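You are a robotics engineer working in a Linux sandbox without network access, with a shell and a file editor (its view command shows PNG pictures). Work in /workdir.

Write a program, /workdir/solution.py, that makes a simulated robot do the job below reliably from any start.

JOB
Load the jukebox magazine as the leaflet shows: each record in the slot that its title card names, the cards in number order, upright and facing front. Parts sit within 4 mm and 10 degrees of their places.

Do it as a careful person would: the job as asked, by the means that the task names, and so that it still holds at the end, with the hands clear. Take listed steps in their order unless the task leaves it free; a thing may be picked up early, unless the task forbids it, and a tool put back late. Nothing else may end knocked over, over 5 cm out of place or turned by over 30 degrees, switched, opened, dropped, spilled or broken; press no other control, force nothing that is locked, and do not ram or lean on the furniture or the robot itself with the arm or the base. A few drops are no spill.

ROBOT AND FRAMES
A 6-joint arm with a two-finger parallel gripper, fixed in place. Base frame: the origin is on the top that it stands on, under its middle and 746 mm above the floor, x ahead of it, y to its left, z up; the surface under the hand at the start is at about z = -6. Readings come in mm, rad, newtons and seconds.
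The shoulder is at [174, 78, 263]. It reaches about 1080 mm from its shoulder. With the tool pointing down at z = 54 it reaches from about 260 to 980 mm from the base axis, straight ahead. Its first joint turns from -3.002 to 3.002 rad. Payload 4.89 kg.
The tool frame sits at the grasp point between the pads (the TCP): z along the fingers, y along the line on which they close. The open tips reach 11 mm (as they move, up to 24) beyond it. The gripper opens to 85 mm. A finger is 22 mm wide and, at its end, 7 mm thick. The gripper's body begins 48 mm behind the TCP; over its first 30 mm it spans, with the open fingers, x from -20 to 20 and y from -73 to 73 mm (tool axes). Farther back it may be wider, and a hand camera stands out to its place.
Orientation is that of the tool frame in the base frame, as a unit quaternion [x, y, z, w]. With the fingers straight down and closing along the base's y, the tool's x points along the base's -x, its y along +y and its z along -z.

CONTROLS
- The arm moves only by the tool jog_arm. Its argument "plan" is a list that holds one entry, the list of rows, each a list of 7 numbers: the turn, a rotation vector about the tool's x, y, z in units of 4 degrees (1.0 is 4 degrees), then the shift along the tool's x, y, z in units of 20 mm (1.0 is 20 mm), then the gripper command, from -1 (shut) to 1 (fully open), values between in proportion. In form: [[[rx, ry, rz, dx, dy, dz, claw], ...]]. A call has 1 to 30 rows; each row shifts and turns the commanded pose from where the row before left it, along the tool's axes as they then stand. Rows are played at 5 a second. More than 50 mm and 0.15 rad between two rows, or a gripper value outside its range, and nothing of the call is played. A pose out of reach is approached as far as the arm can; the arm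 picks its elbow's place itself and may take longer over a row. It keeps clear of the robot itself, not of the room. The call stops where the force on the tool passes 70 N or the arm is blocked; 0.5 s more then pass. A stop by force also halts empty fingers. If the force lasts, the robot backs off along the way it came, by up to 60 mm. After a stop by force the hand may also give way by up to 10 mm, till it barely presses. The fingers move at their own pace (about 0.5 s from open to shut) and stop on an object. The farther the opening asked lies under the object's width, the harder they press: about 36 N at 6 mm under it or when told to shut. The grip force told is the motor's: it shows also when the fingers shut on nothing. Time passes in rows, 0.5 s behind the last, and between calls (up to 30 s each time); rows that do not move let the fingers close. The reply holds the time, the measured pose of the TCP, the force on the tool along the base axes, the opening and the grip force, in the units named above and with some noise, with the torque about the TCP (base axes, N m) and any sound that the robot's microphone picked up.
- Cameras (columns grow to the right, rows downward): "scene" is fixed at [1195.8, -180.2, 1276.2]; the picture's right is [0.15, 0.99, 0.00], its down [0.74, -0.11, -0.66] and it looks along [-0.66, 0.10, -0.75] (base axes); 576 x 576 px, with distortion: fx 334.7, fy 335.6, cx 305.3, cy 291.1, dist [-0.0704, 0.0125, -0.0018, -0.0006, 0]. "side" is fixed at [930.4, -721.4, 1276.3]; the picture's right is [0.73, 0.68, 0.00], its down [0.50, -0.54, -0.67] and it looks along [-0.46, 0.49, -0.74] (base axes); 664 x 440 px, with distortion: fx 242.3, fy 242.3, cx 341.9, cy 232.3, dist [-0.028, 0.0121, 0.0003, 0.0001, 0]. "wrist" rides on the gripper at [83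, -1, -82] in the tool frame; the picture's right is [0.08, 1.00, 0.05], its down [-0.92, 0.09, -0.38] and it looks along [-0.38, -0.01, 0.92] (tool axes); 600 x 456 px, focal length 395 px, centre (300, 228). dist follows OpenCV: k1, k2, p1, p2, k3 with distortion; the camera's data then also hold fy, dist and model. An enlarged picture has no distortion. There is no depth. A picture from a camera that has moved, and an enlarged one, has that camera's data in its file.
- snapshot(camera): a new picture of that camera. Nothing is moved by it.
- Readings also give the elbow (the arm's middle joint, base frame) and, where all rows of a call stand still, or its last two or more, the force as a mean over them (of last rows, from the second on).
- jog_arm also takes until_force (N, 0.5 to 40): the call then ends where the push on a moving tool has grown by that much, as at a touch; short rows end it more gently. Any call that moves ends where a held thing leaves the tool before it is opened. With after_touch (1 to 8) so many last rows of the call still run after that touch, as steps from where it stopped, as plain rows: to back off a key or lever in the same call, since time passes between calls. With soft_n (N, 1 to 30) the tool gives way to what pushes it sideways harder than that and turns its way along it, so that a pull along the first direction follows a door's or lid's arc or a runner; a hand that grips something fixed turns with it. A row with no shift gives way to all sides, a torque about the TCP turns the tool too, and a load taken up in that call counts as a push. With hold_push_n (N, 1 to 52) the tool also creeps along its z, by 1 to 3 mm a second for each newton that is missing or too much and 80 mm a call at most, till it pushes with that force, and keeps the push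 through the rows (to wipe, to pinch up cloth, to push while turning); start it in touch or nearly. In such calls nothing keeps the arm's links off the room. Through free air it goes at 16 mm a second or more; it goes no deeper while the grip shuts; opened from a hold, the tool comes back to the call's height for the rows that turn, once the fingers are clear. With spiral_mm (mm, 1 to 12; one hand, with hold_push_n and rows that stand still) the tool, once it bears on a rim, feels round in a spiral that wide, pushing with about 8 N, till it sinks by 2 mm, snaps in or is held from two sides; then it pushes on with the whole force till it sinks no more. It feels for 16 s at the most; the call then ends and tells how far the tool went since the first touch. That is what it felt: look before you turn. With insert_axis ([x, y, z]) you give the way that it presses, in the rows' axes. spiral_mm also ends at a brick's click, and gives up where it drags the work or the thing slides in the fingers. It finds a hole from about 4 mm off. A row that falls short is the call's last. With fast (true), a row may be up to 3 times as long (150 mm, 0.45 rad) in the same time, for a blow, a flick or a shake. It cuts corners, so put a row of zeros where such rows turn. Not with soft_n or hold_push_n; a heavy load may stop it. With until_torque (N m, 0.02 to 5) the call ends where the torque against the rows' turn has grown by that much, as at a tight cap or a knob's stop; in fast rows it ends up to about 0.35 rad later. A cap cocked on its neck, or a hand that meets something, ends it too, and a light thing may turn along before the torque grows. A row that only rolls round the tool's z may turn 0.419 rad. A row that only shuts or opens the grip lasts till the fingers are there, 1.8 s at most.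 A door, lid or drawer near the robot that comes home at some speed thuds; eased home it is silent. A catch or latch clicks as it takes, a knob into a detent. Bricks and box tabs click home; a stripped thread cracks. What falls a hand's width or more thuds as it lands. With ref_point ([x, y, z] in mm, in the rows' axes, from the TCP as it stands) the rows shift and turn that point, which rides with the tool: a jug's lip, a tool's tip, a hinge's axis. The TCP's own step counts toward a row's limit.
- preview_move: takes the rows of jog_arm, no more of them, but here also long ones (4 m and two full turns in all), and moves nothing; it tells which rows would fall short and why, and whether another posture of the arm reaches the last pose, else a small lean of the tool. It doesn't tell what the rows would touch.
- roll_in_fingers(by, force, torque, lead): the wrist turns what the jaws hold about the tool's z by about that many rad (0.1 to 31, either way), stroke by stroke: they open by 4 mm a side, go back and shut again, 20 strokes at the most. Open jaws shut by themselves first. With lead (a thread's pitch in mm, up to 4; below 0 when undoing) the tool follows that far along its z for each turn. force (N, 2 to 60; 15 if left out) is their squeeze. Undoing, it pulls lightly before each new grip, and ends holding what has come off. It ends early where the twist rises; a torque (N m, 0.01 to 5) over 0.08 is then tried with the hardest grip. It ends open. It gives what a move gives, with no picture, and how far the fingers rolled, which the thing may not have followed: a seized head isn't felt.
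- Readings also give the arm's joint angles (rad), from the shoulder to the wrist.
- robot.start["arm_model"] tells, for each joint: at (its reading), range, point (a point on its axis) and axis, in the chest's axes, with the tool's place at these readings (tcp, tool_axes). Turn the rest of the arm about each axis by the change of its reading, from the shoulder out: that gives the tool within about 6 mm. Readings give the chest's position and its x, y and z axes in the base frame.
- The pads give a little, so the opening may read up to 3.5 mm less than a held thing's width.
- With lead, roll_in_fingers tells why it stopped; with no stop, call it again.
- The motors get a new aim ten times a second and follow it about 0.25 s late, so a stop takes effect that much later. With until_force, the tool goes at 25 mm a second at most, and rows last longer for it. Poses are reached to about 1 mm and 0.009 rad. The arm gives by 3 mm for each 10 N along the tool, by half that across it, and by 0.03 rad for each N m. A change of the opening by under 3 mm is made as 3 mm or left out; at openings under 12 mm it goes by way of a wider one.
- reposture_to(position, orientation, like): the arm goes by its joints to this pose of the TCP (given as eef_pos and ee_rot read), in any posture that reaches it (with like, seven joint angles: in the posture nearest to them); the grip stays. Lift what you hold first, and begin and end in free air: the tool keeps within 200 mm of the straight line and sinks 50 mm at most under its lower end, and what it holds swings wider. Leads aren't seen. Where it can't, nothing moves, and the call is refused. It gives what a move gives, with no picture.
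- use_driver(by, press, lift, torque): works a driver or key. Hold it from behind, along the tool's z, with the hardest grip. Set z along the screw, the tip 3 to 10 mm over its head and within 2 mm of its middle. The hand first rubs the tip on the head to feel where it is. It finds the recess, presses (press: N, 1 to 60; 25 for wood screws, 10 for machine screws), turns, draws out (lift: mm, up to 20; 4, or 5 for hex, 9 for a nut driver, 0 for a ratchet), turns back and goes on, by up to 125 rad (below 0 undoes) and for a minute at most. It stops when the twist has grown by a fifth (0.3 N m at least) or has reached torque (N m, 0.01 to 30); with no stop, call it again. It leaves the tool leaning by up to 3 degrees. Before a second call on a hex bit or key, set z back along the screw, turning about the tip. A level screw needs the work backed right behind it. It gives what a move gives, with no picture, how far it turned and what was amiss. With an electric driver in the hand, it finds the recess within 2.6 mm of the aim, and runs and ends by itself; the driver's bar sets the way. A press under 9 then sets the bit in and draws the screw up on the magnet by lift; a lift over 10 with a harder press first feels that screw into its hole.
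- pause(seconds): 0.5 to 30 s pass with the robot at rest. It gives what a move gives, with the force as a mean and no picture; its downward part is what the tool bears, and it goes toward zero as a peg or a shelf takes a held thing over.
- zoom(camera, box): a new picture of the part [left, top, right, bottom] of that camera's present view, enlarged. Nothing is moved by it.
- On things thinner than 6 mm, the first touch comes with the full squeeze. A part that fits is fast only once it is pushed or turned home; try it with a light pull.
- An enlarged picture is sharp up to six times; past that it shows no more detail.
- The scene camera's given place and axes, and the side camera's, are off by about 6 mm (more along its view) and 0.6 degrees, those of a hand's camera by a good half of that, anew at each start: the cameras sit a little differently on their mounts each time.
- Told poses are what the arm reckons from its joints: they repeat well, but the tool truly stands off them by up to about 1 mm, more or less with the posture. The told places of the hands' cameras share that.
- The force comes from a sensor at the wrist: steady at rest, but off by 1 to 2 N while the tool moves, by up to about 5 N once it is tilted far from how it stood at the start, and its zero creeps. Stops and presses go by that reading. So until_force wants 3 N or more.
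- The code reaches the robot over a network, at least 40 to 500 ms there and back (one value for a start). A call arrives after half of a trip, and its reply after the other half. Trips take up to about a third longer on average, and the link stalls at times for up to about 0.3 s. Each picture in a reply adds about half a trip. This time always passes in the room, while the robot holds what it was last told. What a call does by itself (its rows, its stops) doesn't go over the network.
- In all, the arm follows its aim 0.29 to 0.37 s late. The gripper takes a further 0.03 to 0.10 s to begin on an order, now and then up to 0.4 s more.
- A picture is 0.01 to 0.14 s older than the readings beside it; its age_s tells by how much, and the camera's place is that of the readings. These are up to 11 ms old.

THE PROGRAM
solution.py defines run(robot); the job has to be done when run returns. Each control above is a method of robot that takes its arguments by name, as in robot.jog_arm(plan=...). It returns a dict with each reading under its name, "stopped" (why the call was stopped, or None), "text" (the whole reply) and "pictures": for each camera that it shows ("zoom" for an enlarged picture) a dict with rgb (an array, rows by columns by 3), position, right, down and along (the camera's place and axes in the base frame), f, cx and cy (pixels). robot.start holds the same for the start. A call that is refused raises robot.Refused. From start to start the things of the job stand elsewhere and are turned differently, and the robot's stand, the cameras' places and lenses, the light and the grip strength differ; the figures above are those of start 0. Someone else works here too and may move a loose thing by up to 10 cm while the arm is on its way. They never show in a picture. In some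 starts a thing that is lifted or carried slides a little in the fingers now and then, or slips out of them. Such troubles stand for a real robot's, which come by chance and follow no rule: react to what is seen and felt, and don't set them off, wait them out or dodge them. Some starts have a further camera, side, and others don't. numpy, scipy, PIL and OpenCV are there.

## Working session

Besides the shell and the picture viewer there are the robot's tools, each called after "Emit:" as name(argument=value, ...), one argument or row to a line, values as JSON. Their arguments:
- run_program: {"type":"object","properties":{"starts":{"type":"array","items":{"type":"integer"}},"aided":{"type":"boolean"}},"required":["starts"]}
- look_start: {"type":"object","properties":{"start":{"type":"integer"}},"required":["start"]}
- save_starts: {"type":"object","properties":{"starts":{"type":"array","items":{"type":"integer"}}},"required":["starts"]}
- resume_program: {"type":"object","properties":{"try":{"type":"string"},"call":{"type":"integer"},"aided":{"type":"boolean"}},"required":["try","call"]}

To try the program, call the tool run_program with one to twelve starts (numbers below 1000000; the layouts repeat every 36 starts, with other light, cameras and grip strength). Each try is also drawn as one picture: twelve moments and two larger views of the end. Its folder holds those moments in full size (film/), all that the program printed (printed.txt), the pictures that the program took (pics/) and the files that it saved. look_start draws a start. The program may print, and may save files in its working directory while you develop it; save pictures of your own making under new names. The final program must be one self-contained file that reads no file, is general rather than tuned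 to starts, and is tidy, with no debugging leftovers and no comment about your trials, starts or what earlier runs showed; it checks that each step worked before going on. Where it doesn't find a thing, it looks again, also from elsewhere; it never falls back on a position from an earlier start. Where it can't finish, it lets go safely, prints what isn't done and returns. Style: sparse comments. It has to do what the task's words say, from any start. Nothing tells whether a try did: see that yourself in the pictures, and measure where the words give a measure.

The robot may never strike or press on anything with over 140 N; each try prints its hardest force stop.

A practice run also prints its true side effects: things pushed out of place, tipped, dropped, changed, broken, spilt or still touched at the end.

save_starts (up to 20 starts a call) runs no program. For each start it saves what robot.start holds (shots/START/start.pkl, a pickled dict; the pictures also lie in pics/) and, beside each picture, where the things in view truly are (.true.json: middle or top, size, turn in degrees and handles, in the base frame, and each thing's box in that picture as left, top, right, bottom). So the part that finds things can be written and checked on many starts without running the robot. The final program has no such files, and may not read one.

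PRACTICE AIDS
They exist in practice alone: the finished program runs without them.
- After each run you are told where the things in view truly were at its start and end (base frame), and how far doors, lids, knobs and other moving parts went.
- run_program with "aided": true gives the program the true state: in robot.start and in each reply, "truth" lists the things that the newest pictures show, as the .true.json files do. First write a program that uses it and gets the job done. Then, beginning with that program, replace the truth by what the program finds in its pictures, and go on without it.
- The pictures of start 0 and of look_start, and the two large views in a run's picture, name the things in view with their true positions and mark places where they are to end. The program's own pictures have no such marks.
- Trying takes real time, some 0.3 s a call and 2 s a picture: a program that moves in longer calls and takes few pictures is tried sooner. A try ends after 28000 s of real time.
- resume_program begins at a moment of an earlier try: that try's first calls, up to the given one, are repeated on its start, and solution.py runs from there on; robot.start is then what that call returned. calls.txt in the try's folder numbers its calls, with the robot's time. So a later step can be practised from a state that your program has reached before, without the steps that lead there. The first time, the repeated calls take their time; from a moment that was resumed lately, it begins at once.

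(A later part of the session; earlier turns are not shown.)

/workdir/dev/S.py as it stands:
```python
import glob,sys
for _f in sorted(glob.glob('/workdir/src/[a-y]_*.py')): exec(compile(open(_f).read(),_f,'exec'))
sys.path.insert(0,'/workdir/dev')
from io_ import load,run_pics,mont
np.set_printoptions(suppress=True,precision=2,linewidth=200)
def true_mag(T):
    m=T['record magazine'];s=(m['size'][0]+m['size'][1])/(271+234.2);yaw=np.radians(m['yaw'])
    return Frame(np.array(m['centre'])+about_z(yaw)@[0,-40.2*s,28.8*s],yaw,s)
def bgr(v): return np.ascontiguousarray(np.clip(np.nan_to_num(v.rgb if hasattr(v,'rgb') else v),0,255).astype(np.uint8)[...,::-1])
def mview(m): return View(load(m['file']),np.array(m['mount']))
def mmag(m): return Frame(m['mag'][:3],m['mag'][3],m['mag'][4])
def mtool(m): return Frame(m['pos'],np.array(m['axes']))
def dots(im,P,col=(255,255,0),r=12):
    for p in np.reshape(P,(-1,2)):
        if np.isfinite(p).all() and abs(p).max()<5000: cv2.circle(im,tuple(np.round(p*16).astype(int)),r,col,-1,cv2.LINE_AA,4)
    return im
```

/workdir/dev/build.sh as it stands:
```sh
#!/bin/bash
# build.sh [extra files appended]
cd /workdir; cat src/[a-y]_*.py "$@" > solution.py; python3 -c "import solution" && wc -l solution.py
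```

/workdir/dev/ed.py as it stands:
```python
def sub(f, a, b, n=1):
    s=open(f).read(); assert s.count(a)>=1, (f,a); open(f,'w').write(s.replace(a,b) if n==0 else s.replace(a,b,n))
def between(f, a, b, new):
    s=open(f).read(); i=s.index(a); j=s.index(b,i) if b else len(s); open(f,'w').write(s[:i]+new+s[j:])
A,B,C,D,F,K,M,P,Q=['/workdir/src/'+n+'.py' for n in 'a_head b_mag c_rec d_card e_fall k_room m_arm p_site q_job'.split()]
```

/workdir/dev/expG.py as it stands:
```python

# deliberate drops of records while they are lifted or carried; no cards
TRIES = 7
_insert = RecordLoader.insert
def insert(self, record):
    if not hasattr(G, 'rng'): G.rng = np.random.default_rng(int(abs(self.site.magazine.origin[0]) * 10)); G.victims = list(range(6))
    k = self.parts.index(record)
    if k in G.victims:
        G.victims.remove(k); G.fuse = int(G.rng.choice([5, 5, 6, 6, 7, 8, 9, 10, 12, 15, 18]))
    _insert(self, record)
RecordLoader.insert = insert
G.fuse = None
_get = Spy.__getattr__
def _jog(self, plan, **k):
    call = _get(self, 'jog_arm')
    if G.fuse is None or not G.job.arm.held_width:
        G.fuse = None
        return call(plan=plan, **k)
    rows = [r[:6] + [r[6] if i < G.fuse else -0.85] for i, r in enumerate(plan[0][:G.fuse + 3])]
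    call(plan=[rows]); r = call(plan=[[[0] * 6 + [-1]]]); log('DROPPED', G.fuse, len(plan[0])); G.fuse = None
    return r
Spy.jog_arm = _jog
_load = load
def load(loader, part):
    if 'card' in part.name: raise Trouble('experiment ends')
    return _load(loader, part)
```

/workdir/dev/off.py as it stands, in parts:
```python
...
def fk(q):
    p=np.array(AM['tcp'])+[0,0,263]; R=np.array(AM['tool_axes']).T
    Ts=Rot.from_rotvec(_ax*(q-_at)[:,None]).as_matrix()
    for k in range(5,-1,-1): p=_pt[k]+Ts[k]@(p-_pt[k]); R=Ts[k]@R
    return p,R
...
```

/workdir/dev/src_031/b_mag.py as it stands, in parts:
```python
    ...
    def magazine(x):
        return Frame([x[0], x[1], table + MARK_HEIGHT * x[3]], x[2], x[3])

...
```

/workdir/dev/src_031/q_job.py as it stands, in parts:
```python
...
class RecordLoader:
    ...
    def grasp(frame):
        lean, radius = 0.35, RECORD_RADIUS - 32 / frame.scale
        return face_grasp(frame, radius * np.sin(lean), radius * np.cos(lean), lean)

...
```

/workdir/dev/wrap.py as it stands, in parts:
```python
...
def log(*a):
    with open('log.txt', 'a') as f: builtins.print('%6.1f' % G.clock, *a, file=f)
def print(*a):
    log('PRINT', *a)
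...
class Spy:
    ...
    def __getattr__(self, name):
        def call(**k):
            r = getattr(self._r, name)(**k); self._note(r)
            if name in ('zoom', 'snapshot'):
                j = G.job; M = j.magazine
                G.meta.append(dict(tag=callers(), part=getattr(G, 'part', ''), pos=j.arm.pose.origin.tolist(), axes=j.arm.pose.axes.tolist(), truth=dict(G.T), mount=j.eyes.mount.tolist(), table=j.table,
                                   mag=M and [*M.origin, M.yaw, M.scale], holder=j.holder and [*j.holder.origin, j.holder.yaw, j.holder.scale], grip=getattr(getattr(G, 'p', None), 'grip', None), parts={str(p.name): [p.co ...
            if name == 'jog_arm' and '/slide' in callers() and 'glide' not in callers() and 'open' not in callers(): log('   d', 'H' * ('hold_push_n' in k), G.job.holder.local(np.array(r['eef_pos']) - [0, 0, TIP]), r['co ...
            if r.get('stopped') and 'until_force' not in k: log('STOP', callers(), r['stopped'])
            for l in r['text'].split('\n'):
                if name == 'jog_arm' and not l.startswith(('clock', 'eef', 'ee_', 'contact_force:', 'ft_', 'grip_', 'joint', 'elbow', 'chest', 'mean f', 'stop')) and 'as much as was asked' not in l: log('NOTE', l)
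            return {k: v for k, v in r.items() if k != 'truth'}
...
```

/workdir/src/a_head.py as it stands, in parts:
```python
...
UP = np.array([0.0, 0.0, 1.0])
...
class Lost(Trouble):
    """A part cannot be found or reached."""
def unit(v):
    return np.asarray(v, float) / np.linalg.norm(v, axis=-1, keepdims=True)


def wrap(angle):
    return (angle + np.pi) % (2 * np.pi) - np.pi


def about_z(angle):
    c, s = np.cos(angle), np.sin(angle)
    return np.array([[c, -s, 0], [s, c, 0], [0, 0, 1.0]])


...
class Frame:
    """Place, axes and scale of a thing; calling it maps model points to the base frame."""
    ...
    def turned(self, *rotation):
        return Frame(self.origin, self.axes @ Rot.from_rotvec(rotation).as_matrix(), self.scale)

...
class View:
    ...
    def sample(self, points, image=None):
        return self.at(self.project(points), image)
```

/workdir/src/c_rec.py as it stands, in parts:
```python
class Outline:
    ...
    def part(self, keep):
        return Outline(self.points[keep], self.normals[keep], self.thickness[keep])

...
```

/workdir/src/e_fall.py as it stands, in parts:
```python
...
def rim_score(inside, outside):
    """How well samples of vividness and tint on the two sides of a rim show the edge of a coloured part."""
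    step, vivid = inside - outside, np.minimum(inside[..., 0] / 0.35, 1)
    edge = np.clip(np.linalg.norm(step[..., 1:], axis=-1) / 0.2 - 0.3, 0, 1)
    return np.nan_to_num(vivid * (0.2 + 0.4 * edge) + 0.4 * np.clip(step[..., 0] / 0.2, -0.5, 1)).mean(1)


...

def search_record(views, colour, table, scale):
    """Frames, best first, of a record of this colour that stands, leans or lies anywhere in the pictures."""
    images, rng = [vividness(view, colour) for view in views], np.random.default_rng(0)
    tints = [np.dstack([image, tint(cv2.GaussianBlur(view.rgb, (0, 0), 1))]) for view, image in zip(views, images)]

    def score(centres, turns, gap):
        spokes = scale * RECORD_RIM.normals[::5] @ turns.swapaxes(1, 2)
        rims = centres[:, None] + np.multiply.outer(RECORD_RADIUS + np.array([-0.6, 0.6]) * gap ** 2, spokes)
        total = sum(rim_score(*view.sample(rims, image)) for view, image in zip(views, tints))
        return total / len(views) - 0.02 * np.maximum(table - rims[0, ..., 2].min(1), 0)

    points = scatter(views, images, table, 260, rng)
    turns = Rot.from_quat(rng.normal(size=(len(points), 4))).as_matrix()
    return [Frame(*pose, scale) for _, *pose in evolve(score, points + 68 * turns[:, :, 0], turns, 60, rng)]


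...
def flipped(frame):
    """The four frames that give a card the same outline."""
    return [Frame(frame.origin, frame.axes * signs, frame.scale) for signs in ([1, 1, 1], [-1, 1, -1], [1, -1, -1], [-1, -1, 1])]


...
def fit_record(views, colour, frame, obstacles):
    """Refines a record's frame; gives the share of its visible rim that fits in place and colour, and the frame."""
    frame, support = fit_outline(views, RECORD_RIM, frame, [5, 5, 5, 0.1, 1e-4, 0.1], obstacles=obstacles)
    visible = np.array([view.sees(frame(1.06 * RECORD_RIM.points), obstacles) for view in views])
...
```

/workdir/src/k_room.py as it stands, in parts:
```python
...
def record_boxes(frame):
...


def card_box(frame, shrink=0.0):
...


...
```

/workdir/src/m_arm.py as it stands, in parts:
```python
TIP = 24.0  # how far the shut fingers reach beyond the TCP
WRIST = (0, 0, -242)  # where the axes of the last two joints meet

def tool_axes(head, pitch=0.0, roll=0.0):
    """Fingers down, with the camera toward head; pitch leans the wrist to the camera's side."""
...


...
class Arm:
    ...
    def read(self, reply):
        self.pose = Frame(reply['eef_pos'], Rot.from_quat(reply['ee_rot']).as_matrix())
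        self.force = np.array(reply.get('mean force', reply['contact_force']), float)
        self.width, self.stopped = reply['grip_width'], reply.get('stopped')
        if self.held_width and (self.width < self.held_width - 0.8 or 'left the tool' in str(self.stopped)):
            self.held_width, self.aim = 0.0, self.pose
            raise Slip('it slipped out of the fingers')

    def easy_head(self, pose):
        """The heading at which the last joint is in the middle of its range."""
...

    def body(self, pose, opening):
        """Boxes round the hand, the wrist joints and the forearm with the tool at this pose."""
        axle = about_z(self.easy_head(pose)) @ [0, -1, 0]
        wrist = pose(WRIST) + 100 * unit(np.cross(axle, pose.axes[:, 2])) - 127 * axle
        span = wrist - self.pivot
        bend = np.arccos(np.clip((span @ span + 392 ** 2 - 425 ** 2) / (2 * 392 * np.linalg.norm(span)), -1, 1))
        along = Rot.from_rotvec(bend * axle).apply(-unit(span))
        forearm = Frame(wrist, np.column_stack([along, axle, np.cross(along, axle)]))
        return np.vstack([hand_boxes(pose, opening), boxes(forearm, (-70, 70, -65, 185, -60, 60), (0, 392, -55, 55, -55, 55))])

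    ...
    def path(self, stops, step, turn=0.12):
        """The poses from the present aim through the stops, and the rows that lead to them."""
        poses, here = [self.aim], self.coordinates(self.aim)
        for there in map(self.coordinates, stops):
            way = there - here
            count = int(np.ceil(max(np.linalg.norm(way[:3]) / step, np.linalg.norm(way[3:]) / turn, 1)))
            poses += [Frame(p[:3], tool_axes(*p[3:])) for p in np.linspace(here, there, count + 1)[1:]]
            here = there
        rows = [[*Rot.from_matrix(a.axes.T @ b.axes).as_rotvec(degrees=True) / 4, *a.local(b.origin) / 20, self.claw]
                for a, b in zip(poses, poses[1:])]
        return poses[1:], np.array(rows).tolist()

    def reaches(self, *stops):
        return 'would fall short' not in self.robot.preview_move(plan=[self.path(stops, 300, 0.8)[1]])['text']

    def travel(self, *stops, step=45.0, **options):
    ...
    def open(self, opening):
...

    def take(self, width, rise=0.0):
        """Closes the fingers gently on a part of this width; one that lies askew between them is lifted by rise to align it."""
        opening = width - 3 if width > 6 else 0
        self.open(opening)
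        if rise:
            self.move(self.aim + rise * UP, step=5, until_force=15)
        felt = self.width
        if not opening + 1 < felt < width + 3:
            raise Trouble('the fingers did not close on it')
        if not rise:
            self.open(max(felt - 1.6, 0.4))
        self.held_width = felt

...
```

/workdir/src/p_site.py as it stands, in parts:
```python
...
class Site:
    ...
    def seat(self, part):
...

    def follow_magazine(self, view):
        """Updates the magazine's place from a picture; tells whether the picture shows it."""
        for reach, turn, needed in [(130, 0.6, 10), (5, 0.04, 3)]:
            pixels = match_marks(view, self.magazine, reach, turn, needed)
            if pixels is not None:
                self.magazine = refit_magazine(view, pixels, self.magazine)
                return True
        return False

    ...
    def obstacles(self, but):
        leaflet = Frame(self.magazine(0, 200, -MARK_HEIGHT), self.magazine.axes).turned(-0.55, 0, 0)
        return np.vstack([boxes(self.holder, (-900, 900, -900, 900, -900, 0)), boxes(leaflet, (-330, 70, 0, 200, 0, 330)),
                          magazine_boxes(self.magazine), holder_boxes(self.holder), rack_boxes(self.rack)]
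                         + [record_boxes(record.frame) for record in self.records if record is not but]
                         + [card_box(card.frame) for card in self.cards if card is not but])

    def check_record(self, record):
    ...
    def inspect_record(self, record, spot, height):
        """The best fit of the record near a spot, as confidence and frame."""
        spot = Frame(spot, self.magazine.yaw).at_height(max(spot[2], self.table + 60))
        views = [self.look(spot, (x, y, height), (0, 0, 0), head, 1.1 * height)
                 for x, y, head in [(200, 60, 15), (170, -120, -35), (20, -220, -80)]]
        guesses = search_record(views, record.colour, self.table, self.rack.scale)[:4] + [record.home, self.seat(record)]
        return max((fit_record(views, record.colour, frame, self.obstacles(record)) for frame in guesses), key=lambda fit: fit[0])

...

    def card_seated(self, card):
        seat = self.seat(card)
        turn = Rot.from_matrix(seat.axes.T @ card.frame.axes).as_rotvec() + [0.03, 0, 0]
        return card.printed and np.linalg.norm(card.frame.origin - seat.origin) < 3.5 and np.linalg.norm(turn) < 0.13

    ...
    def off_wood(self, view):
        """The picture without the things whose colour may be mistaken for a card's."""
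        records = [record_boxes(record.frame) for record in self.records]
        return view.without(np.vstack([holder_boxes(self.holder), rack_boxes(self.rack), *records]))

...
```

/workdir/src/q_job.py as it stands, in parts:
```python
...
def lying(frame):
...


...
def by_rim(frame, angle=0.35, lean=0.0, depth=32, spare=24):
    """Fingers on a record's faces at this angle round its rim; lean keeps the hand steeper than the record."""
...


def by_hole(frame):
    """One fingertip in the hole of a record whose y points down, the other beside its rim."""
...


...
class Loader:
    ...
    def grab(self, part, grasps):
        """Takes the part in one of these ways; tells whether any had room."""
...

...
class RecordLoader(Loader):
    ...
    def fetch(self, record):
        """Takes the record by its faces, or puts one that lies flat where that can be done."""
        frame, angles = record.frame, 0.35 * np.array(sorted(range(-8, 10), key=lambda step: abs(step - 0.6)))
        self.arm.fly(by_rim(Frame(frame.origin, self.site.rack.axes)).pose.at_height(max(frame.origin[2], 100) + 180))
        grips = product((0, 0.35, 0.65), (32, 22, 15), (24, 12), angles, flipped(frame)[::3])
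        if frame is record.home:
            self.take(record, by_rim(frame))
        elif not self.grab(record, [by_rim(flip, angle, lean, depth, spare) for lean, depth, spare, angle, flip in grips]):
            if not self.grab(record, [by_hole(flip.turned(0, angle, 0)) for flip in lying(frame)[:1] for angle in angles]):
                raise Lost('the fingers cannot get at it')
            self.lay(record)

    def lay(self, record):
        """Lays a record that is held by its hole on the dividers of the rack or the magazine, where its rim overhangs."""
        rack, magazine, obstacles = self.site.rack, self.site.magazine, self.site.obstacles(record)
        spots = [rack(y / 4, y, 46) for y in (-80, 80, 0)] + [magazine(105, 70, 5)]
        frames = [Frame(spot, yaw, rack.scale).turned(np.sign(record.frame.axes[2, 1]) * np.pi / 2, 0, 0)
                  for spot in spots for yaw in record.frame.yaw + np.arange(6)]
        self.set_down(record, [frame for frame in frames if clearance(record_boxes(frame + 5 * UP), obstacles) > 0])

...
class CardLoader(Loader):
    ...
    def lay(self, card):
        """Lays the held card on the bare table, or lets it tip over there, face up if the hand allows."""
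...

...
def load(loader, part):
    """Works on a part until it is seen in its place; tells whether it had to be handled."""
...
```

```bash
cd /workdir && for d in runs/032_*; do echo $d; sed -n '/LOAD/,$p' $d/log.txt | grep -v "refit\|Not done\|FINAL.*card\|press\|WIDTH" | cut -c1-190 | sed 's/  */ /g'; done
```

```text
runs/032_start0
 69.8 LOAD red record
 83.8 took 2.0 2.0 [29.7, 30.1] 2.0 [ 0.2 -1.1 0.2] inhand [-0.4 -0.2 76.2] tilt 90
 87.2 NOTE heard: thud, thud, thud
 88.4 DROPPED 7 23
 88.4 PRINT red record: it slipped out of the fingers
 101.0 NOTE out of reach, approached as far as the arm can: row 5 (row 5: joint 3 at its end (1 is at the shoulder); short by 14.0 mm and 0.105 rad)
 102.0 NOTE out of reach, approached as far as the arm can: row 1 (row 1: joint 3 at its end (1 is at the shoulder); short by 36.0 mm and 0.0 rad)
 103.1 inspect [-250.5 -3.6] 0.25 [-4271.4 1653.2 875.2]
 116.2 inspect [-0. 85.] 0.24 [-4316.9 1666.7 835.5]
 124.9 NOTE out of reach, approached as far as the arm can: row 7 (row 7: joint 3 at its end (1 is at the shoulder); short by 5.0 mm and 0.035 rad)
 125.9 NOTE out of reach, approached as far as the arm can: row 1 (row 1: joint 3 at its end (1 is at the shoulder); short by 36.0 mm and 0.0 rad)
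 128.2 NOTE out of reach, approached as far as the arm can: row 1 (row 1: joint 3 at its end (1 is at the shoulder); short by 14.0 mm and 0.105 rad)
 129.1 NOTE out of reach, approached as far as the arm can: row 1 (row 1: joint 3 at its end (1 is at the shoulder); short by 36.0 mm and 0.0 rad)
 130.2 inspect [-150. -220.] 0.13 [-4120.4 1562. 836.6]
 134.6 NOTE out of reach, approached as far as the arm can: row 9 (row 9: joint 3 at its end (1 is at the shoulder); short by 41.0 mm and 0.07 rad)
 135.5 NOTE out of reach, approached as far as the arm can: row 1 (row 1: joint 3 at its end (1 is at the shoulder); short by 36.0 mm and 0.0 rad)
 137.8 NOTE out of reach, approached as far as the arm can: row 1 (row 1: joint 3 at its end (1 is at the shoulder); short by 13.0 mm and 0.087 rad)
 138.8 NOTE out of reach, approached as far as the arm can: row 1 (row 1: joint 3 at its end (1 is at the shoulder); short by 36.0 mm and 0.0 rad)
 141.0 NOTE out of reach, approached as far as the arm can: row 1 (row 1: joint 3 at its end (1 is at the shoulder); short by 14.0 mm and 0.105 rad)
 141.9 NOTE out of reach, approached as far as the arm can: row 1 (row 1: joint 3 at its end (1 is at the shoulder); short by 36.0 mm and 0.0 rad)
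 143.1 inspect [-495.9 -51.3] 0.01 [-3961.1 1622.3 827.4]
 145.8 NOTE out of reach, approached as far as the arm can: row 1 (row 1: joint 3 at its end (1 is at the shoulder); short by 30.0 mm and 0.035 rad)
 146.8 NOTE out of reach, approached as far as the arm can: row 1 (row 1: joint 3 at its end (1 is at the shoulder); short by 36.0 mm and 0.0 rad)
 149.0 NOTE out of reach, approached as far as the arm can: row 1 (row 1: joint 3 at its end (1 is at the shoulder); short by 37.0 mm and 0.087 rad)
 150.0 NOTE out of reach, approached as far as the arm can: row 1 (row 1: joint 3 at its end (1 is at the shoulder); short by 36.0 mm and 0.0 rad)
 152.3 NOTE out of reach, approached as far as the arm can: row 1 (row 1: joint 3 at its end (1 is at the shoulder); short by 25.0 mm and 0.105 rad)
 153.2 NOTE out of reach, approached as far as the arm can: row 1 (row 1: joint 3 at its end (1 is at the shoulder); short by 36.0 mm and 0.0 rad)
 154.3 inspect [-397.2 -297. ] 0.02 [-3867.1 1676.4 852.5]
 168.3 inspect [237.7 -31.9] 0.13 [-4278.7 1603. 849.9]
 168.3 PRINT red record: it was not found again
 168.3 LOAD yellow record
 185.0 took 2.0 2.0 [29.5, 29.8] 2.0 [-0.6 -1.5 0.1] inhand [ 0.5 0.4 76.4] tilt 90
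 189.9 NOTE heard: thud
 191.1 NOTE heard: thud
 191.1 DROPPED 18 23
 191.1 PRINT yellow record: it slipped out of the fingers
 206.1 NOTE out of reach, approached as far as the arm can: row 5 (row 5: joint 3 at its end (1 is at the shoulder); short by 14.0 mm and 0.105 rad)
 207.1 NOTE out of reach, approached as far as the arm can: row 1 (row 1: joint 3 at its end (1 is at the shoulder); short by 36.0 mm and 0.0 rad)
 208.2 inspect [-250.5 -3.6] 0.24 [-3342.6 1948.1 787.4]
 221.4 inspect [-0. 85.] 0.25 [-3247.1 1953.6 824.5]
 230.2 NOTE out of reach, approached as far as the arm can: row 7 (row 7: joint 3 at its end (1 is at the shoulder); short by 5.0 mm and 0.035 rad)
 231.2 NOTE out of reach, approached as far as the arm can: row 1 (row 1: joint 3 at its end (1 is at the shoulder); short by 36.0 mm and 0.0 rad)
 233.4 NOTE out of reach, approached as far as the arm can: row 1 (row 1: joint 3 at its end (1 is at the shoulder); short by 14.0 mm and 0.105 rad)
 234.4 NOTE out of reach, approached as far as the arm can: row 1 (row 1: joint 3 at its end (1 is at the shoulder); short by 36.0 mm and 0.0 rad)
 235.5 inspect [-150. -220.] 0.20 [-3277.1 2003.9 794. ]
 239.8 NOTE out of reach, approached as far as the arm can: row 9 (row 9: joint 3 at its end (1 is at the shoulder); short by 31.0 mm and 0.052 rad)
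 240.8 NOTE out of reach, approached as far as the arm can: row 1 (row 1: joint 3 at its end (1 is at the shoulder); short by 36.0 mm and 0.0 rad)
 243.0 NOTE out of reach, approached as far as the arm can: row 1 (row 1: joint 3 at its end (1 is at the shoulder); short by 13.0 mm and 0.087 rad)
 244.0 NOTE out of reach, approached as far as the arm can: row 1 (row 1: joint 3 at its end (1 is at the shoulder); short by 36.0 mm and 0.0 rad)
 246.2 NOTE out of reach, approached as far as the arm can: row 1 (row 1: joint 3 at its end (1 is at the shoulder); short by 14.0 mm and 0.105 rad)
 247.2 NOTE out of reach, approached as far as the arm can: row 1 (row 1: joint 3 at its end (1 is at the shoulder); short by 36.0 mm and 0.0 rad)
 248.3 inspect [-495.9 -51.3] 0.29 [-3293.5 1894.7 812.6]
 259.9 NOTE out of reach, approached as far as the arm can: row 3 (row 3: joint 3 at its end (1 is at the shoulder); short by 16.0 mm and 0.122 rad)
 260.8 NOTE out of reach, approached as far as the arm can: row 1 (row 1: joint 3 at its end (1 is at the shoulder); short by 36.0 mm and 0.0 rad)
 261.9 inspect [-318.1 -44.1] 0.24 [-3337.8 1939.8 785.2]
 264.8 NOTE out of reach, approached as far as the arm can: row 1 (row 1: joint 3 at its end (1 is at the shoulder); short by 9.0 mm and 0.052 rad)
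 265.8 NOTE out of reach, approached as far as the arm can: row 1 (row 1: joint 3 at its end (1 is at the shoulder); short by 36.0 mm and 0.0 rad)
 268.0 NOTE out of reach, approached as far as the arm can: row 1 (row 1: joint 3 at its end (1 is at the shoulder); short by 38.0 mm and 0.035 rad)
 268.9 NOTE out of reach, approached as far as the arm can: row 1 (row 1: joint 3 at its end (1 is at the shoulder); short by 36.0 mm and 0.0 rad)
 271.2 NOTE out of reach, approached as far as the arm can: row 1 (row 1: joint 3 at its end (1 is at the shoulder); short by 39.0 mm and 0.07 rad)
 272.1 NOTE out of reach, approached as far as the arm can: row 1 (row 1: joint 3 at its end (1 is at the shoulder); short by 36.0 mm and 0.0 rad)
 273.2 inspect [-397.2 -297. ] 0.22 [-3276.4 1973.8 790.2]
 287.0 inspect [237.7 -31.9] 0.20 [-3653.1 2383.2 780.1]
 287.0 PRINT yellow record: it was not found again
 287.0 LOAD green record
 304.5 took 2.0 2.0 [29.3, 29.7] 2.0 [-0.5 -1.3 0.2] inhand [ 0.4 -0.2 76.5] tilt 91
 308.1 DROPPED 5 23
 308.1 PRINT green record: it slipped out of the fingers
 320.7 NOTE out of reach, approached as far as the arm can: row 5 (row 5: joint 3 at its end (1 is at the shoulder); short by 15.0 mm and 0.105 rad)
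 321.7 NOTE out of reach, approached as far as the arm can: row 1 (row 1: joint 3 at its end (1 is at the shoulder); short by 36.0 mm and 0.0 rad)
 322.8 inspect [-250.5 -3.6] 0.66 [ 0.3 -0.2 0.7]
 335.0 NOTE out of reach, approached as far as the arm can: row 7 (row 7: joint 3 at its end (1 is at the shoulder); short by 5.0 mm and 0.035 rad)
 336.1 inspect [-274.1 90.6] 0.81 [0.4 0.1 1.1]
 344.5 CHECK green record False sup 0.28 [-232.1 4.4 -0.3] [ 2. 2.4 101.1] true [-237.2 4.8 -0.8] tilt 93 yaw 10
 344.5 LOCATED green record printed H [-538.9 137.7 100.7] up [ 0. 0.5 10. ] err [0.4 0.1 1.1] at [-273.2 90.6 40.2] home[ 0.6 -2.7 -0.8] tilt 93 yaw 10
 348.2 chose (2, 180) [ 0.1 -0. 2.8] 24 [ 0. 0. 32.]
 361.3 took 2.0 2.0 [29.3, 30.0] 2.0 [-2.1 -2.1 1.2] inhand [ 0. -0.3 77.4] tilt 93
 380.6 lowered True [-0.9 -0. -1.1] inhand [-0.5 -0.8 76.3] tilt 90
 389.3 CHECK green record True sup 0.80 [-0. -0.5 -0. ] [-0. 0. 0.2] true [0.1 0.1 0.2] tilt 90 yaw -90
 389.3 LOAD blue record
 403.4 took 2.0 2.0 [29.5, 29.9] 2.0 [-0.5 -1.6 0.3] inhand [-0.2 -0.9 77. ] tilt 90
 406.2 NOTE heard: thud
 407.4 DROPPED 7 23
 407.4 PRINT blue record: it slipped out of the fingers
 420.6 NOTE out of reach, approached as far as the arm can: row 5 (row 5: joint 3 at its end (1 is at the shoulder); short by 14.0 mm and 0.105 rad)
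 421.6 NOTE out of reach, approached as far as the arm can: row 1 (row 1: joint 3 at its end (1 is at the shoulder); short by 36.0 mm and 0.0 rad)
 422.7 inspect [-250.4 -3.3] 0.94 [0.3 0.3 1.4]
 434.2 NOTE out of reach, approached as far as the arm can: row 4 (row 4: joint 3 at its end (1 is at the shoulder); short by 14.0 mm and 0.105 rad)
 435.2 NOTE out of reach, approached as far as the arm can: row 1 (row 1: joint 3 at its end (1 is at the shoulder); short by 36.0 mm and 0.0 rad)
 436.3 inspect [-280.2 -31.1] 0.93 [0.5 0.3 1.3]
 442.6 CHECK blue record False sup 0.44 [-285.3 -114.4 -0. ] [ -1.5 1.3 -78.8] true [-292. -116.8 -0.8] tilt 92 yaw 11
 442.6 LOCATED blue record printed H [-568.7 19.2 101. ] up [-0. -0.3 10. ] err [0.5 0.3 1.3] at [-280. -31. 40.2] home[-0. -0.8 -1.4] tilt 92 yaw 11
 446.3 chose (3, 180) [0.2 0. 1.8] 24 [ 0. 0. 32.]
 459.2 took 2.0 2.0 [30.1, 30.1] 2.0 [-0.8 -1. 0.5] inhand [ 0.3 -0.4 78.6] tilt 92
 478.3 lowered True [-0.3 -0.5 0.2] inhand [ 0.4 -0.1 77.4] tilt 90
 487.0 CHECK blue record True sup 0.89 [ 0.1 0.3 -0. ] [-0. 0. 0.] true [-0.3 0.3 -0.8] tilt 90 yaw -90
 487.0 LOAD orange record
 501.3 took 2.0 2.0 [29.9, 29.4] 2.0 [-0. -1.6 0.8] inhand [-0.1 -0.4 77.5] tilt 89
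 505.0 NOTE heard: thud
 506.2 DROPPED 8 23
 506.2 PRINT orange record: it slipped out of the fingers
 519.2 NOTE out of reach, approached as far as the arm can: row 5 (row 5: joint 3 at its end (1 is at the shoulder); short by 14.0 mm and 0.105 rad)
 520.1 NOTE out of reach, approached as far as the arm can: row 1 (row 1: joint 3 at its end (1 is at the shoulder); short by 36.0 mm and 0.0 rad)
 521.2 inspect [-250.6 -3.5] 1.00 [-0.5 0.1 0.1]
 534.4 inspect [-216.6 110.9] 0.96 [-0.3 0.1 0.8]
 540.5 CHECK orange record False sup 0.36 [-270. 24.6 -58.6] [60.9 16.7 27.5] true [-276.4 24.6 -60.1] tilt 27 yaw -32
 540.5 LOCATED orange record printed H [-478.8 146.6 41. ] up [0. 8.9 4.6] err [-0.3 0.1 0.8] at [-216.4 110.4 -19.1] home[ 69.6 44.9 -60.6] tilt 27 yaw -32
 543.3 chose (103, 192) [ 91.7 9.1 -26.7] 36 [ 0.3 0.7 32. ]
 549.8 NOTE out of reach, approached as far as the arm can: row 15 (row 15: joint 3 at its end (1 is at the shoulder); short by 14.0 mm and 0.122 rad)
 551.4 NOTE out of reach, approached as far as the arm can: row 4 (row 4: joint 3 at its end (1 is at the shoulder); short by 5.0 mm and 0.017 rad)
 551.4 PRINT orange record: the arm did not get there (out of reach)
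 553.7 NOTE out of reach, approached as far as the arm can: row 2 (row 2: joint 3 at its end (1 is at the shoulder); short by 6.0 mm and 0.0 rad)
 554.7 NOTE out of reach, approached as far as the arm can: row 1 (row 1: joint 3 at its end (1 is at the shoulder); short by 10.0 mm and 0.0 rad)
 554.7 PRINT orange record: the arm did not get there (out of reach)
 557.1 NOTE out of reach, approached as far as the arm can: row 2 (row 2: joint 3 at its end (1 is at the shoulder); short by 6.0 mm and 0.0 rad)
 558.1 NOTE out of reach, approached as far as the arm can: row 1 (row 1: joint 3 at its end (1 is at the shoulder); short by 10.0 mm and 0.0 rad)
 558.1 PRINT orange record: the arm did not get there (out of reach)
 560.5 NOTE out of reach, approached as far as the arm can: row 2 (row 2: joint 3 at its end (1 is at the shoulder); short by 6.0 mm and 0.0 rad)
 561.4 NOTE out of reach, approached as far as the arm can: row 1 (row 1: joint 3 at its end (1 is at the shoulder); short by 12.0 mm and 0.0 rad)
 561.4 PRINT orange record: the arm did not get there (out of reach)
 563.9 NOTE out of reach, approached as far as the arm can: row 2 (row 2: joint 3 at its end (1 is at the shoulder); short by 7.0 mm and 0.0 rad)
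 565.0 NOTE out of reach, approached as far as the arm can: row 2 (row 2: joint 3 at its end (1 is at the shoulder); short by 16.0 mm and 0.0 rad)
 565.0 PRINT orange record: the arm did not get there (out of reach)
 567.4 NOTE out of reach, approached as far as the arm can: row 2 (row 2: joint 3 at its end (1 is at the shoulder); short by 6.0 mm and 0.0 rad)
 580.3 NOTE out of reach, approached as far as the arm can: row 5 (row 5: joint 3 at its end (1 is at the shoulder); short by 15.0 mm and 0.105 rad)
 581.3 NOTE out of reach, approached as far as the arm can: row 1 (row 1: joint 3 at its end (1 is at the shoulder); short by 36.0 mm and 0.0 rad)
 582.4 inspect [-250.6 -3.2] 1.00 [-0.4 -0.2 -0.2]
 595.5 inspect [-216.9 111.3] 1.00 [-0.5 -0. 0.3]
 601.6 CHECK orange record False sup 0.36 [-269.9 24.7 -59. ] [ -21.9 78.9 -130. ] true [-276.4 24.6 -60.1] tilt 27 yaw -32
 601.6 LOCATED orange record printed H [-478.8 146.9 40.5] up [-0. -8.9 4.6] err [-0.5 -0. 0.3] at [-216.4 110.4 -19.1] home[ 69.6 44.9 -60.6] tilt 27 yaw -32
 604.4 chose (101, 180) [-87.9 -9.1 26.7] 36 [-0.3 0.7 32. ]
 610.5 NOTE out of reach, approached as far as the arm can: row 14 (row 14: joint 3 at its end (1 is at the shoulder); short by 6.0 mm and 0.035 rad)
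 611.9 NOTE out of reach, approached as far as the arm can: row 3 (row 3: joint 3 at its end (1 is at the shoulder); short by 5.0 mm and 0.017 rad)
 611.9 PRINT orange record: the arm did not get there (out of reach)
 614.2 NOTE out of reach, approached as far as the arm can: row 2 (row 2: joint 3 at its end (1 is at the shoulder); short by 7.0 mm and 0.0 rad)
 614.2 LOAD purple record
 629.0 took 2.0 2.0 [29.8, 30.4] 2.0 [-0.2 -1. -0.2] inhand [-1.2 0.2 76.9] tilt 90
 631.6 NOTE heard: thud
 632.8 DROPPED 6 23
 632.8 PRINT purple record: it slipped out of the fingers
 645.5 NOTE out of reach, approached as far as the arm can: row 5 (row 5: joint 3 at its end (1 is at the shoulder); short by 14.0 mm and 0.105 rad)
 646.5 NOTE out of reach, approached as far as the arm can: row 1 (row 1: joint 3 at its end (1 is at the shoulder); short by 36.0 mm and 0.0 rad)
 647.6 inspect [-250.5 -3.4] 0.73 [0. 0.1 0.3]
 658.7 NOTE out of reach, approached as far as the arm can: row 2 (row 2: joint 3 at its end (1 is at the shoulder); short by 4.0 mm and 0.035 rad)
 659.6 NOTE out of reach, approached as far as the arm can: row 1 (row 1: joint 3 at its end (1 is at the shoulder); short by 36.0 mm and 0.0 rad)
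 660.7 inspect [-282.6 -73.8] 0.86 [-0.2 0. 0.6]
 667.1 CHECK purple record False sup 0.18 [-380.8 -155.5 0.3] [ 2.2 2.7 101. ] true [-390. -159.6 0.2] tilt 93 yaw 12
 667.1 LOCATED purple record printed H [-578.6 -22. 101.3] up [-0. 0.5 10. ] err [-0.2 0. 0.6] at [-282. -73.8 41.2] home[-0.2 -2.7 -0.3] tilt 93 yaw 12
 670.0 chose (0, 180) [ 1.1 20. 3.2] 24 [ 0.3 0. 32. ]
 682.1 took 2.0 2.0 [29.5, 29.3] 2.0 [-0.3 -1.6 0.2] inhand [ 0.8 -0.5 77.5] tilt 93
 701.6 lowered True [-0.5 -1. -0.4] inhand [ 0. 0.4 76.9] tilt 90
 710.5 CHECK purple record True sup 0.97 [-0.2 -0.3 -0. ] [ 0. -0. 0.] true [-0.2 0.1 0.2] tilt 90 yaw -90
 710.5 PRINT The job is not finished: experiment ends
 711.7 FINAL red record False true [-3526.8 -2881.4 -856.8] tilt 180 yaw -139
 711.7 FINAL yellow record False true [-3550.7 -2192.1 -846.5] tilt 173 yaw -11
 711.7 FINAL green record True true [0.1 0.2 0.2] tilt 90 yaw -90
 711.7 FINAL blue record True true [-0.3 0.3 -0.8] tilt 90 yaw -90
 711.7 FINAL orange record False true [-276.4 24.5 -60.1] tilt 27 yaw -32
 711.7 FINAL purple record True true [-0.2 0.1 0.2] tilt 90 yaw -90
runs/032_start10
 67.7 LOAD red record
 82.8 took 1.9 1.9 [83.6, 84.1] 2.0 [ 1.7 -0.6 0.2] inhand [-0.9 -0.1 79.5] tilt 90
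 87.2 NOTE heard: thud
 88.5 DROPPED 12 21
 88.5 PRINT red record: it slipped out of the fingers
 103.6 NOTE out of reach, approached as far as the arm can: row 7 (row 7: joint 3 at its end (1 is at the shoulder); short by 5.0 mm and 0.035 rad)
 104.8 inspect [-249.2 65.2] 0.98 [ 0.1 -0. -1.5]
 119.5 inspect [-136.2 -114.5] 1.00 [ 0.1 -0.3 -1.5]
 125.7 CHECK red record False sup 0.10 [ -28.7 -201.6 -80.9] [-59.8 -56.6 72.9] true [ -28.7 -199.4 -79.2] tilt 14 yaw -152
 125.7 LOCATED red record printed H [-389.4 -131.6 20.7] up [ 0. -9.7 2.5] err [ 0.1 -0.3 -1.5] at [-136.7 -113.6 -38.2] home[ 160.6 -150.6 -78.6] tilt 14 yaw -152
 128.3 chose None None None None
 128.3 chose (2, 18) [-38.3 9.2 11.1] 81 None
 144.3 took 71.6 71.3 [13.7, 82.3] 72.1 [1.7 0.8 0.5] inhand [ 0.2 52.5 6.9] tilt 14
 144.3 LAY
 144.3 chose (0, 6) [-39.2 0. -0.1] 83 None
 146.8 STOP load/load/fetch/lay/set_down/glide/travel/_jog stopped in row 8: the held thing left the tool; the commanded pose is now the measured one
 146.8 PRINT red record: it slipped out of the fingers
 163.4 NOTE out of reach, approached as far as the arm can: row 7 (row 7: joint 3 at its end (1 is at the shoulder); short by 5.0 mm and 0.035 rad)
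 164.6 inspect [-249.2 65.5] 0.92 [ 0.4 -0. -1.3]
 179.2 inspect [-114.6 -98.7] 0.96 [-0.1 -0.2 -1.6]
 185.4 CHECK red record False sup 0.10 [ -6.6 -185.9 -77. ] [ 58.9 -53.2 -71.6] true [ -7.1 -183.6 -75.2] tilt 16 yaw -158
 185.4 LOCATED red record printed H [-368.8 -114.1 24.6] up [-0. 9.6 2.9] err [-0.1 -0.2 -1.6] at [-115.1 -97.8 -34.2] home[ 181. -133.2 -74.7] tilt 16 yaw -158
 188.2 chose None None None None
 188.2 chose (4, 18) [130.8 -14.5 -8.5] 81 None
 205.7 took 71.6 71.6 [13.6, 13.1] 72.1 [ 2.4 1.1 -0.3] inhand [-0.2 52.3 6. ] tilt 17
 205.7 LAY
 205.7 chose (0, 6) [130.1 0.1 0.1] 84 None
 234.0 NOTE out of reach, approached as far as the arm can: row 7 (row 7: joint 3 at its end (1 is at the shoulder); short by 5.0 mm and 0.035 rad)
 235.2 inspect [-249.1 65.2] 0.29 [ -55.9 -372.4 35.2]
 249.7 inspect [-261.4 145. ] 0.88 [ -36.6 -370.1 36.7]
 256.2 CHECK red record False sup 0.11 [-153.4 40.8 0.3] [ 0.3 0.3 85.8] true [211.8 -14.2 -36.6] tilt 0 yaw -157
 256.2 LOCATED red record printed H [-530.1 99.2 101.3] up [ 0. 0.1 10. ] err [ -36.6 -370.1 36.7] at [103.8 71.6 4.4] home[386.8 52.5 -36.4] tilt 0 yaw -157
 258.9 chose (2, 180) [-0. 0. 0.4] 24 [ 0. 0. 32.]
 271.4 took 1.9 1.9 [83.0, 84.0] 2.0 [ 0.5 0. -0.2] inhand [371.4 29.2 115.2] tilt 0
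 291.1 lowered True [-0.1 0.1 -0.1] inhand [ 27.6 -214.6 108.3] tilt 0
 300.0 CHECK red record True sup 0.77 [ 0.8 -0.4 -0. ] [-0. -0. 0.2] true [211.8 -14.2 -36.6] tilt 0 yaw -157
 300.0 LOAD yellow record
 314.5 took 1.9 1.9 [84.1, 83.3] 2.0 [ 1.8 -0.4 -0.1] inhand [-0.1 0.2 77.8] tilt 90
 318.8 DROPPED 5 21
 318.8 PRINT yellow record: it slipped out of the fingers
 333.3 NOTE out of reach, approached as far as the arm can: row 7 (row 7: joint 3 at its end (1 is at the shoulder); short by 5.0 mm and 0.035 rad)
 334.5 inspect [-249.2 65.5] 0.85 [-0. -0.6 -1.8]
 347.2 NOTE out of reach, approached as far as the arm can: row 4 (row 4: joint 3 at its end (1 is at the shoulder); short by 14.0 mm and 0.105 rad)
 348.2 NOTE out of reach, approached as far as the arm can: row 1 (row 1: joint 3 at its end (1 is at the shoulder); short by 36.0 mm and 0.0 rad)
 349.5 inspect [-312.2 -28.7] 0.95 [ 0. -0. -0.7]
 356.0 CHECK yellow record False sup 0.28 [-253.6 -115.5 -0.1] [-0.5 -0.5 85.8] true [-252. -114. 0.] tilt 89 yaw -4
 356.0 LOCATED yellow record printed H [-570.2 -59. 100.9] up [ 0. -0.1 10. ] err [ 0. -0. -0.7] at [-312. -28.2 41. ] home[0.6 1.4 1.7] tilt 89 yaw -4
 359.0 chose (2, 180) [-0.1 -0. -0.6] 24 [ 0. 0. 32.]
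 371.9 took 1.9 1.9 [84.1, 84.6] 2.0 [ 0.6 -0.2 -0.6] inhand [ 0.4 0.4 79.7] tilt 89
 374.1 NOTE out of reach, approached as far as the arm can: row 7 (row 7: joint 3 at its end (1 is at the shoulder); short by 35.0 mm and 0.0 rad)
 374.1 PRINT yellow record: the arm did not get there (out of reach)
 375.4 NOTE out of reach, approached as far as the arm can: row 2 (row 2: joint 3 at its end (1 is at the shoulder); short by 16.0 mm and 0.0 rad)
 375.4 PRINT yellow record: the arm did not get there (out of reach)
 376.6 NOTE out of reach, approached as far as the arm can: row 2 (row 2: joint 3 at its end (1 is at the shoulder); short by 16.0 mm and 0.0 rad)
 376.6 PRINT yellow record: the arm did not get there (out of reach)
 377.8 NOTE out of reach, approached as far as the arm can: row 2 (row 2: joint 3 at its end (1 is at the shoulder); short by 16.0 mm and 0.0 rad)
 377.8 PRINT yellow record: the arm did not get there (out of reach)
 379.0 NOTE out of reach, approached as far as the arm can: row 2 (row 2: joint 3 at its end (1 is at the shoulder); short by 16.0 mm and 0.0 rad)
 379.0 PRINT yellow record: the arm did not get there (out of reach)
 380.3 NOTE out of reach, approached as far as the arm can: row 2 (row 2: joint 3 at its end (1 is at the shoulder); short by 16.0 mm and 0.0 rad)
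 380.3 PRINT yellow record: the arm did not get there (out of reach)
 381.5 NOTE out of reach, approached as far as the arm can: row 2 (row 2: joint 3 at its end (1 is at the shoulder); short by 16.0 mm and 0.0 rad)
 381.5 PRINT The job is not finished: the arm did not get there (out of reach)
 403.8 FINAL red record True true [211.8 -14.2 -36.6] tilt 0 yaw -157
 403.8 FINAL yellow record False true [-251.9 -112. 0. ] tilt 87 yaw -3
 403.8 FINAL green record False true [-211.6 79.1 0. ] tilt 90 yaw -4
 403.8 FINAL blue record False true [-285.3 2. 0. ] tilt 90 yaw 176
 403.8 FINAL orange record False true [-167.7 0.6 0. ] tilt 89 yaw -90
 403.8 FINAL purple record False true [-406.9 -72. 0. ] tilt 87 yaw -4
```

```bash
cd /workdir && export OMP_NUM_THREADS=1; python3 - <<'P'
exec(open('/workdir/dev/off.py').read())
print(_rg.round(2).tolist(), _pt.round(0).tolist())
a=Arm.__new__(Arm); a.pivot=_pt[0]
rng=np.random.default_rng(0); S=[]
for k in range(200):
    q=np.array([rng.uniform(-1,1),rng.uniform(0.6,1.2),_rg[2,0],0,rng.uniform(1,2.1),rng.uniform(-2,2)]); q[3]=3.653-q[1]-q[2]+rng.uniform(-.6,.6)
    p,R=fk(q); pose=Frame(p,R)
    axle=about_z(a.easy_head(pose))@[0,-1,0]; w=pose(WRIST)+100*unit(np.cross(axle,pose.axes[:,2]))-127*axle
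    S.append((np.linalg.norm(w-a.pivot),R[2,2]))
print(np.percentile(S,[0,50,100],axis=0))
P
grep -h "took [3-9][0-9]" runs/02[3-9]*/log.txt | awk '{print $3,$4,$5,$6,$7}' | head -40 | tr '\n' ';'
```

```text
[[-2.97, 2.97], [-1.66, 1.95], [0.03, 2.86], [-1.15, 4.76], [-2.97, 2.97], [-3.05, 3.05]] [[60.0, 0.0, 263.0], [174.0, 78.0, 263.0], [30.0, 56.0, 683.0], [245.0, -256.0, 585.0], [350.0, -184.0, 585.0], [407.0, -267.0, 485.0]]
[[816.57  -0.68]
 [816.81   0.26]
 [816.92   0.91]]
40.8 40.8 [20.3, 19.6] 40.7;40.8 40.8 [18.1, 19.9] 40.6;40.4 40.4 [20.5, 21.2] 40.2;35.3 35.3 [20.0, 19.6] 35.3;35.3 35.3 [17.5, 17.6] 35.3;35.3 35.3 [17.8, 17.4] 35.3;35.3 35.3 [17.1, 16.9] 35.3;38.0 38.0 [17.1, 18.0] 38.2;38.0 38.0 [17.8, 17.6] 38.1;40.3 40.3 [20.6, 20.5] 40.5;40.8 40.8 [19.1, 18.2] 40.5;40.3 40.3 [18.7, 18.9] 40.5;40.8 40.8 [18.9, 18.3] 40.5;41.2 41.2 [34.2, 22.8] 40.8;40.9 40.9 [25.8, 25.4] 40.9;40.9 41.2 [36.5, 12.2] 40.8;39.3 39.3 [15.9, 7.6] 39.5;39.3 39.3 [16.5, 17.1] 39.4;39.3 39.3 [16.9, 21.1] 39.4;39.6 39.6 [16.8, 7.3] 39.4;39.3 39.3 [16.7, 16.7] 39.4;39.6 39.6 [16.6, 17.2] 39.4;40.1 40.1 [16.4, 16.5] 40.2;40.1 40.1 [16.3, 15.7] 40.2;40.1 40.1 [16.2, 16.6] 40.2;40.1 40.1 [16.2, 14.9] 40.2;40.1 40.1 [15.8, 16.1] 40.2;40.1 40.1 [15.7, 15.4] 40.2;40.1 40.1 [16.4, 15.9] 40.2;39.1 39.1 [18.8, 19.3] 39.2;39.1 39.1 [18.0, 18.9] 39.2;39.1 39.1 [17.2, 40.4] 39.3;39.1 39.1 [18.3, 18.3] 39.3;39.1 39.1 [18.9, 18.5] 39.2;
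```

```bash
cd /workdir && export OMP_NUM_THREADS=1; python3 - <<'P'
exec(open('/workdir/dev/ed.py').read())
between(M,'    def body(','        bend =','''    def forearm_end(self, pose):
        """The place and the axis of the first wrist joint with the tool at this pose."""
        axle = about_z(self.easy_head(pose)) @ [0, -1, 0]
        return pose(WRIST) + 100 * unit(np.cross(axle, pose.axes[:, 2])) - 127 * axle, axle

    def overreach(self, pose):
        return max(np.linalg.norm(self.forearm_end(pose)[0] - self.pivot) - REACH, 0)

    def drawn_in(self, pose):
        """The pose, shifted toward the base as far as the arm's length demands."""
        return pose + 1.2 * self.overreach(pose) * unit((self.pivot - pose.origin) * [1, 1, 0])

    def body(self, pose, opening):
        """Boxes round the hand, the wrist joints and the forearm with the tool at this pose."""
        wrist, axle = self.forearm_end(pose)
        span = wrist - self.pivot
''')
sub(M,"WRIST = (0, 0, -242)","REACH = 812.0  # from the shoulder to the first wrist joint\nWRIST = (0, 0, -242)")
P
python3 - <<'P'
exec(open('/workdir/dev/off.py').read())
a=Arm.__new__(Arm); a.pivot=_pt[0]
for d in ('032_start0','032_start10'):
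    ms=json.load(open(f'/workdir/runs/{d}/meta.json'))
    print(np.sort([np.linalg.norm(a.forearm_end(mtool(m))[0]-a.pivot) for m in ms])[-14:])
# nominal lift tops
out=[]
for f in sorted(glob.glob('/workdir/runs/0[12]*/meta.json')):
    try: m=json.load(open(f))[-1]; P=m['parts']; s=m['mag'][4]
    except Exception: continue
    try: out.append(max(np.linalg.norm(a.forearm_end(by_rim(Frame(p[3],np.array(p[4]),s)).pose+(174*s+45)*UP)[0]-a.pivot) for n,p in P.items() if 'record' in n))
    except Exception as e: pass
print(np.sort(out).round())
P
```

```text
[816.7  816.78 816.81 816.84 816.84 816.89 816.92 816.93 816.94 816.96 816.98 817.14 817.2  817.35]
[693.23 693.72 704.74 722.18 750.99 783.9  789.47 795.55 812.94 815.22 815.44 815.71 815.95 816.59]
[622. 649. 651. 669. 670. 670. 670. 673. 673. 674. 674. 674. 686. 686. 687. 701. 702. 702. 703. 707. 707. 708. 708. 708. 708. 708. 716. 739. 746. 746. 746. 746. 747. 750. 751. 752. 752. 752. 752.
 752. 756. 756. 758. 759. 759. 759. 759. 763. 765. 769. 770. 770. 770. 771. 788. 795. 795. 796. 797.]
```

```bash
cd /workdir && export OMP_NUM_THREADS=1; python3 - <<'P'
exec(open('/workdir/dev/ed.py').read())
sub(M,"poses += [Frame(p[:3], tool_axes(*p[3:])) for","poses += [self.drawn_in(Frame(p[:3], tool_axes(*p[3:]))) for")
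sub(M,"""        return 'would fall short' not in self.robot.preview_move(plan=[self.path(stops, 300, 0.8)[1]])['text']
""","""        if any(map(self.overreach, stops)):
            return False
        return 'would fall short' not in self.robot.preview_move(plan=[self.path(stops, 300, 0.8)[1]])['text']
""")
sub(M,"self.width, self.stopped = reply['grip_width'], reply.get('stopped')","self.width, self.squeeze, self.stopped = reply['grip_width'], reply['grip_force'], reply.get('stopped')")
sub(M,"        if not rise:\n","        if self.squeeze > 22 and not rise:\n")
sub(F,'''def search_record(views, colour, table, scale):
    """Frames, best first, of a record of this colour that stands, leans or lies anywhere in the pictures."""''','''def search_record(views, colour, table, scale, taken):
    """Frames, best first, of a record of this colour that stands, leans or lies anywhere but at the places taken."""''')
sub(F,'''        total = sum(rim_score(*view.sample(rims, image)) for view, image in zip(views, tints))
''','''        total = sum(rim_score(*view.sample(rims, image)) for view, image in zip(views, tints))
        total *= np.linalg.norm(centres[:, None] - taken, axis=2).min(1) > 18
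''')
between(P,'        guesses = search_record(','    def card_seated(','''        taken, obstacles = [self.whereabouts(other).origin for other in self.records if other is not record], self.obstacles(record)
        guesses = search_record(views, record.colour, self.table, self.rack.scale, taken)[:4] + [record.home]
        fits = [fit_record(views, record.colour, frame, obstacles) for frame in guesses]
        return max((fit for fit in fits if np.linalg.norm(fit[1].origin - taken, axis=1).min() > 18),
                   key=lambda fit: fit[0], default=(0, None))

    def locate_record(self, record):
        self.check_record(record)
        if record.done:
            return
        for area in [self.rack(30, 0, 0), self.magazine(0, 85, 0), self.magazine(-150, -220, 0), self.rack(-200, 0, 0),
                     self.rack(-150, -260, 0), self.holder(-60, -80, 0)]:
            confidence, frame = self.inspect_record(record, area, 400)
            if confidence > 0.25:
                confidence, frame = self.inspect_record(record, frame.origin, 330)
            if confidence > 0.5:
                record.frame = frame
                return
        raise Lost('it was not found again')

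''')
sub(P,'''    def follow_magazine(''','''    def whereabouts(self, part):
        return self.seat(part) if part.done else part.frame

    def follow_magazine(''')
sub(P,"record_boxes(record.frame) for record in self.records if","record_boxes(self.whereabouts(record)) for record in self.records if")
sub(P,"card_box(card.frame) for card in self.cards if","card_box(self.whereabouts(card)) for card in self.cards if")
sub(P,"records = [record_boxes(record.frame) for","records = [record_boxes(self.whereabouts(record)) for")
between(Q,'''        grips = product((0, 0.35, 0.65)''','''    def lay(self, record)''','''        if frame is record.home:
            return self.take(record, by_rim(frame))
        grips = product((0, 0.35, 0.65), (32, 22, 15), (24, 12), angles, flipped(frame)[::3])
        grasps = [by_rim(flip, angle, lean, depth, spare) for lean, depth, spare, angle, flip in grips]
        if not self.grab(record, sorted(grasps, key=lambda grasp: self.arm.overreach(grasp.pose + 220 * UP))):
            if not self.grab(record, [by_hole(flip.turned(0, angle, 0)) for flip in lying(frame)[:1] for angle in angles]):
                raise Lost('the fingers cannot get at it')
            self.lay(record)

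''')
sub('/workdir/dev/wrap.py',"and 'as much as was asked' not in l:","and 'as much as was asked' not in l and 'heard' not in l:")
P
cat > dev/lr.sh <<'P'
#!/bin/bash
for d in "$@"; do echo "== $d"; sed -n '/LOAD/,$p' $d/log.txt | grep -v "refit\|Not done\|FINAL.*card\|FINAL.*True\|press\|WIDTH\|experiment ends" | python3 -c "
import sys,re
L=[re.sub(' +',' ',l).strip() for l in sys.stdin]; out=[]
for i,l in enumerate(L):
    t,w=l.split(' ',1); n=L[i+1] if i+1<len(L) else ''; p=L[i-1]
    if w.startswith('took') and 'DROPPED' in n or 'DROPPED' in p or w.startswith('CHECK') and 'False' in w and 'inspect' in n: continue
    if w.startswith('LOAD'): out.append('\n'+t+' '+w[5:8]+':')
    elif w.startswith('inspect'): out.append('i'+re.search(r'\] (\S+)',w)[1])
    elif w.startswith('LOCATED'): out.append('@'+t+' '+re.sub(r' home\[.*\]','',w[w.index('err'):]))
    elif w.startswith('CHECK'): out.append('CHECK '+w.split()[3]+' '+w[w.index('true'):])
    elif w.startswith('lowered'): out.append(w[:w.index(']')+1])
    else: out.append(re.sub(r'PRINT \w+ record: ','!',w)[:110]+';')
print(' '.join(out).strip())
"; done
P
chmod +x dev/lr.sh; dev/build.sh dev/wrap.py dev/expG.py
```

```text
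1711 solution.py
```

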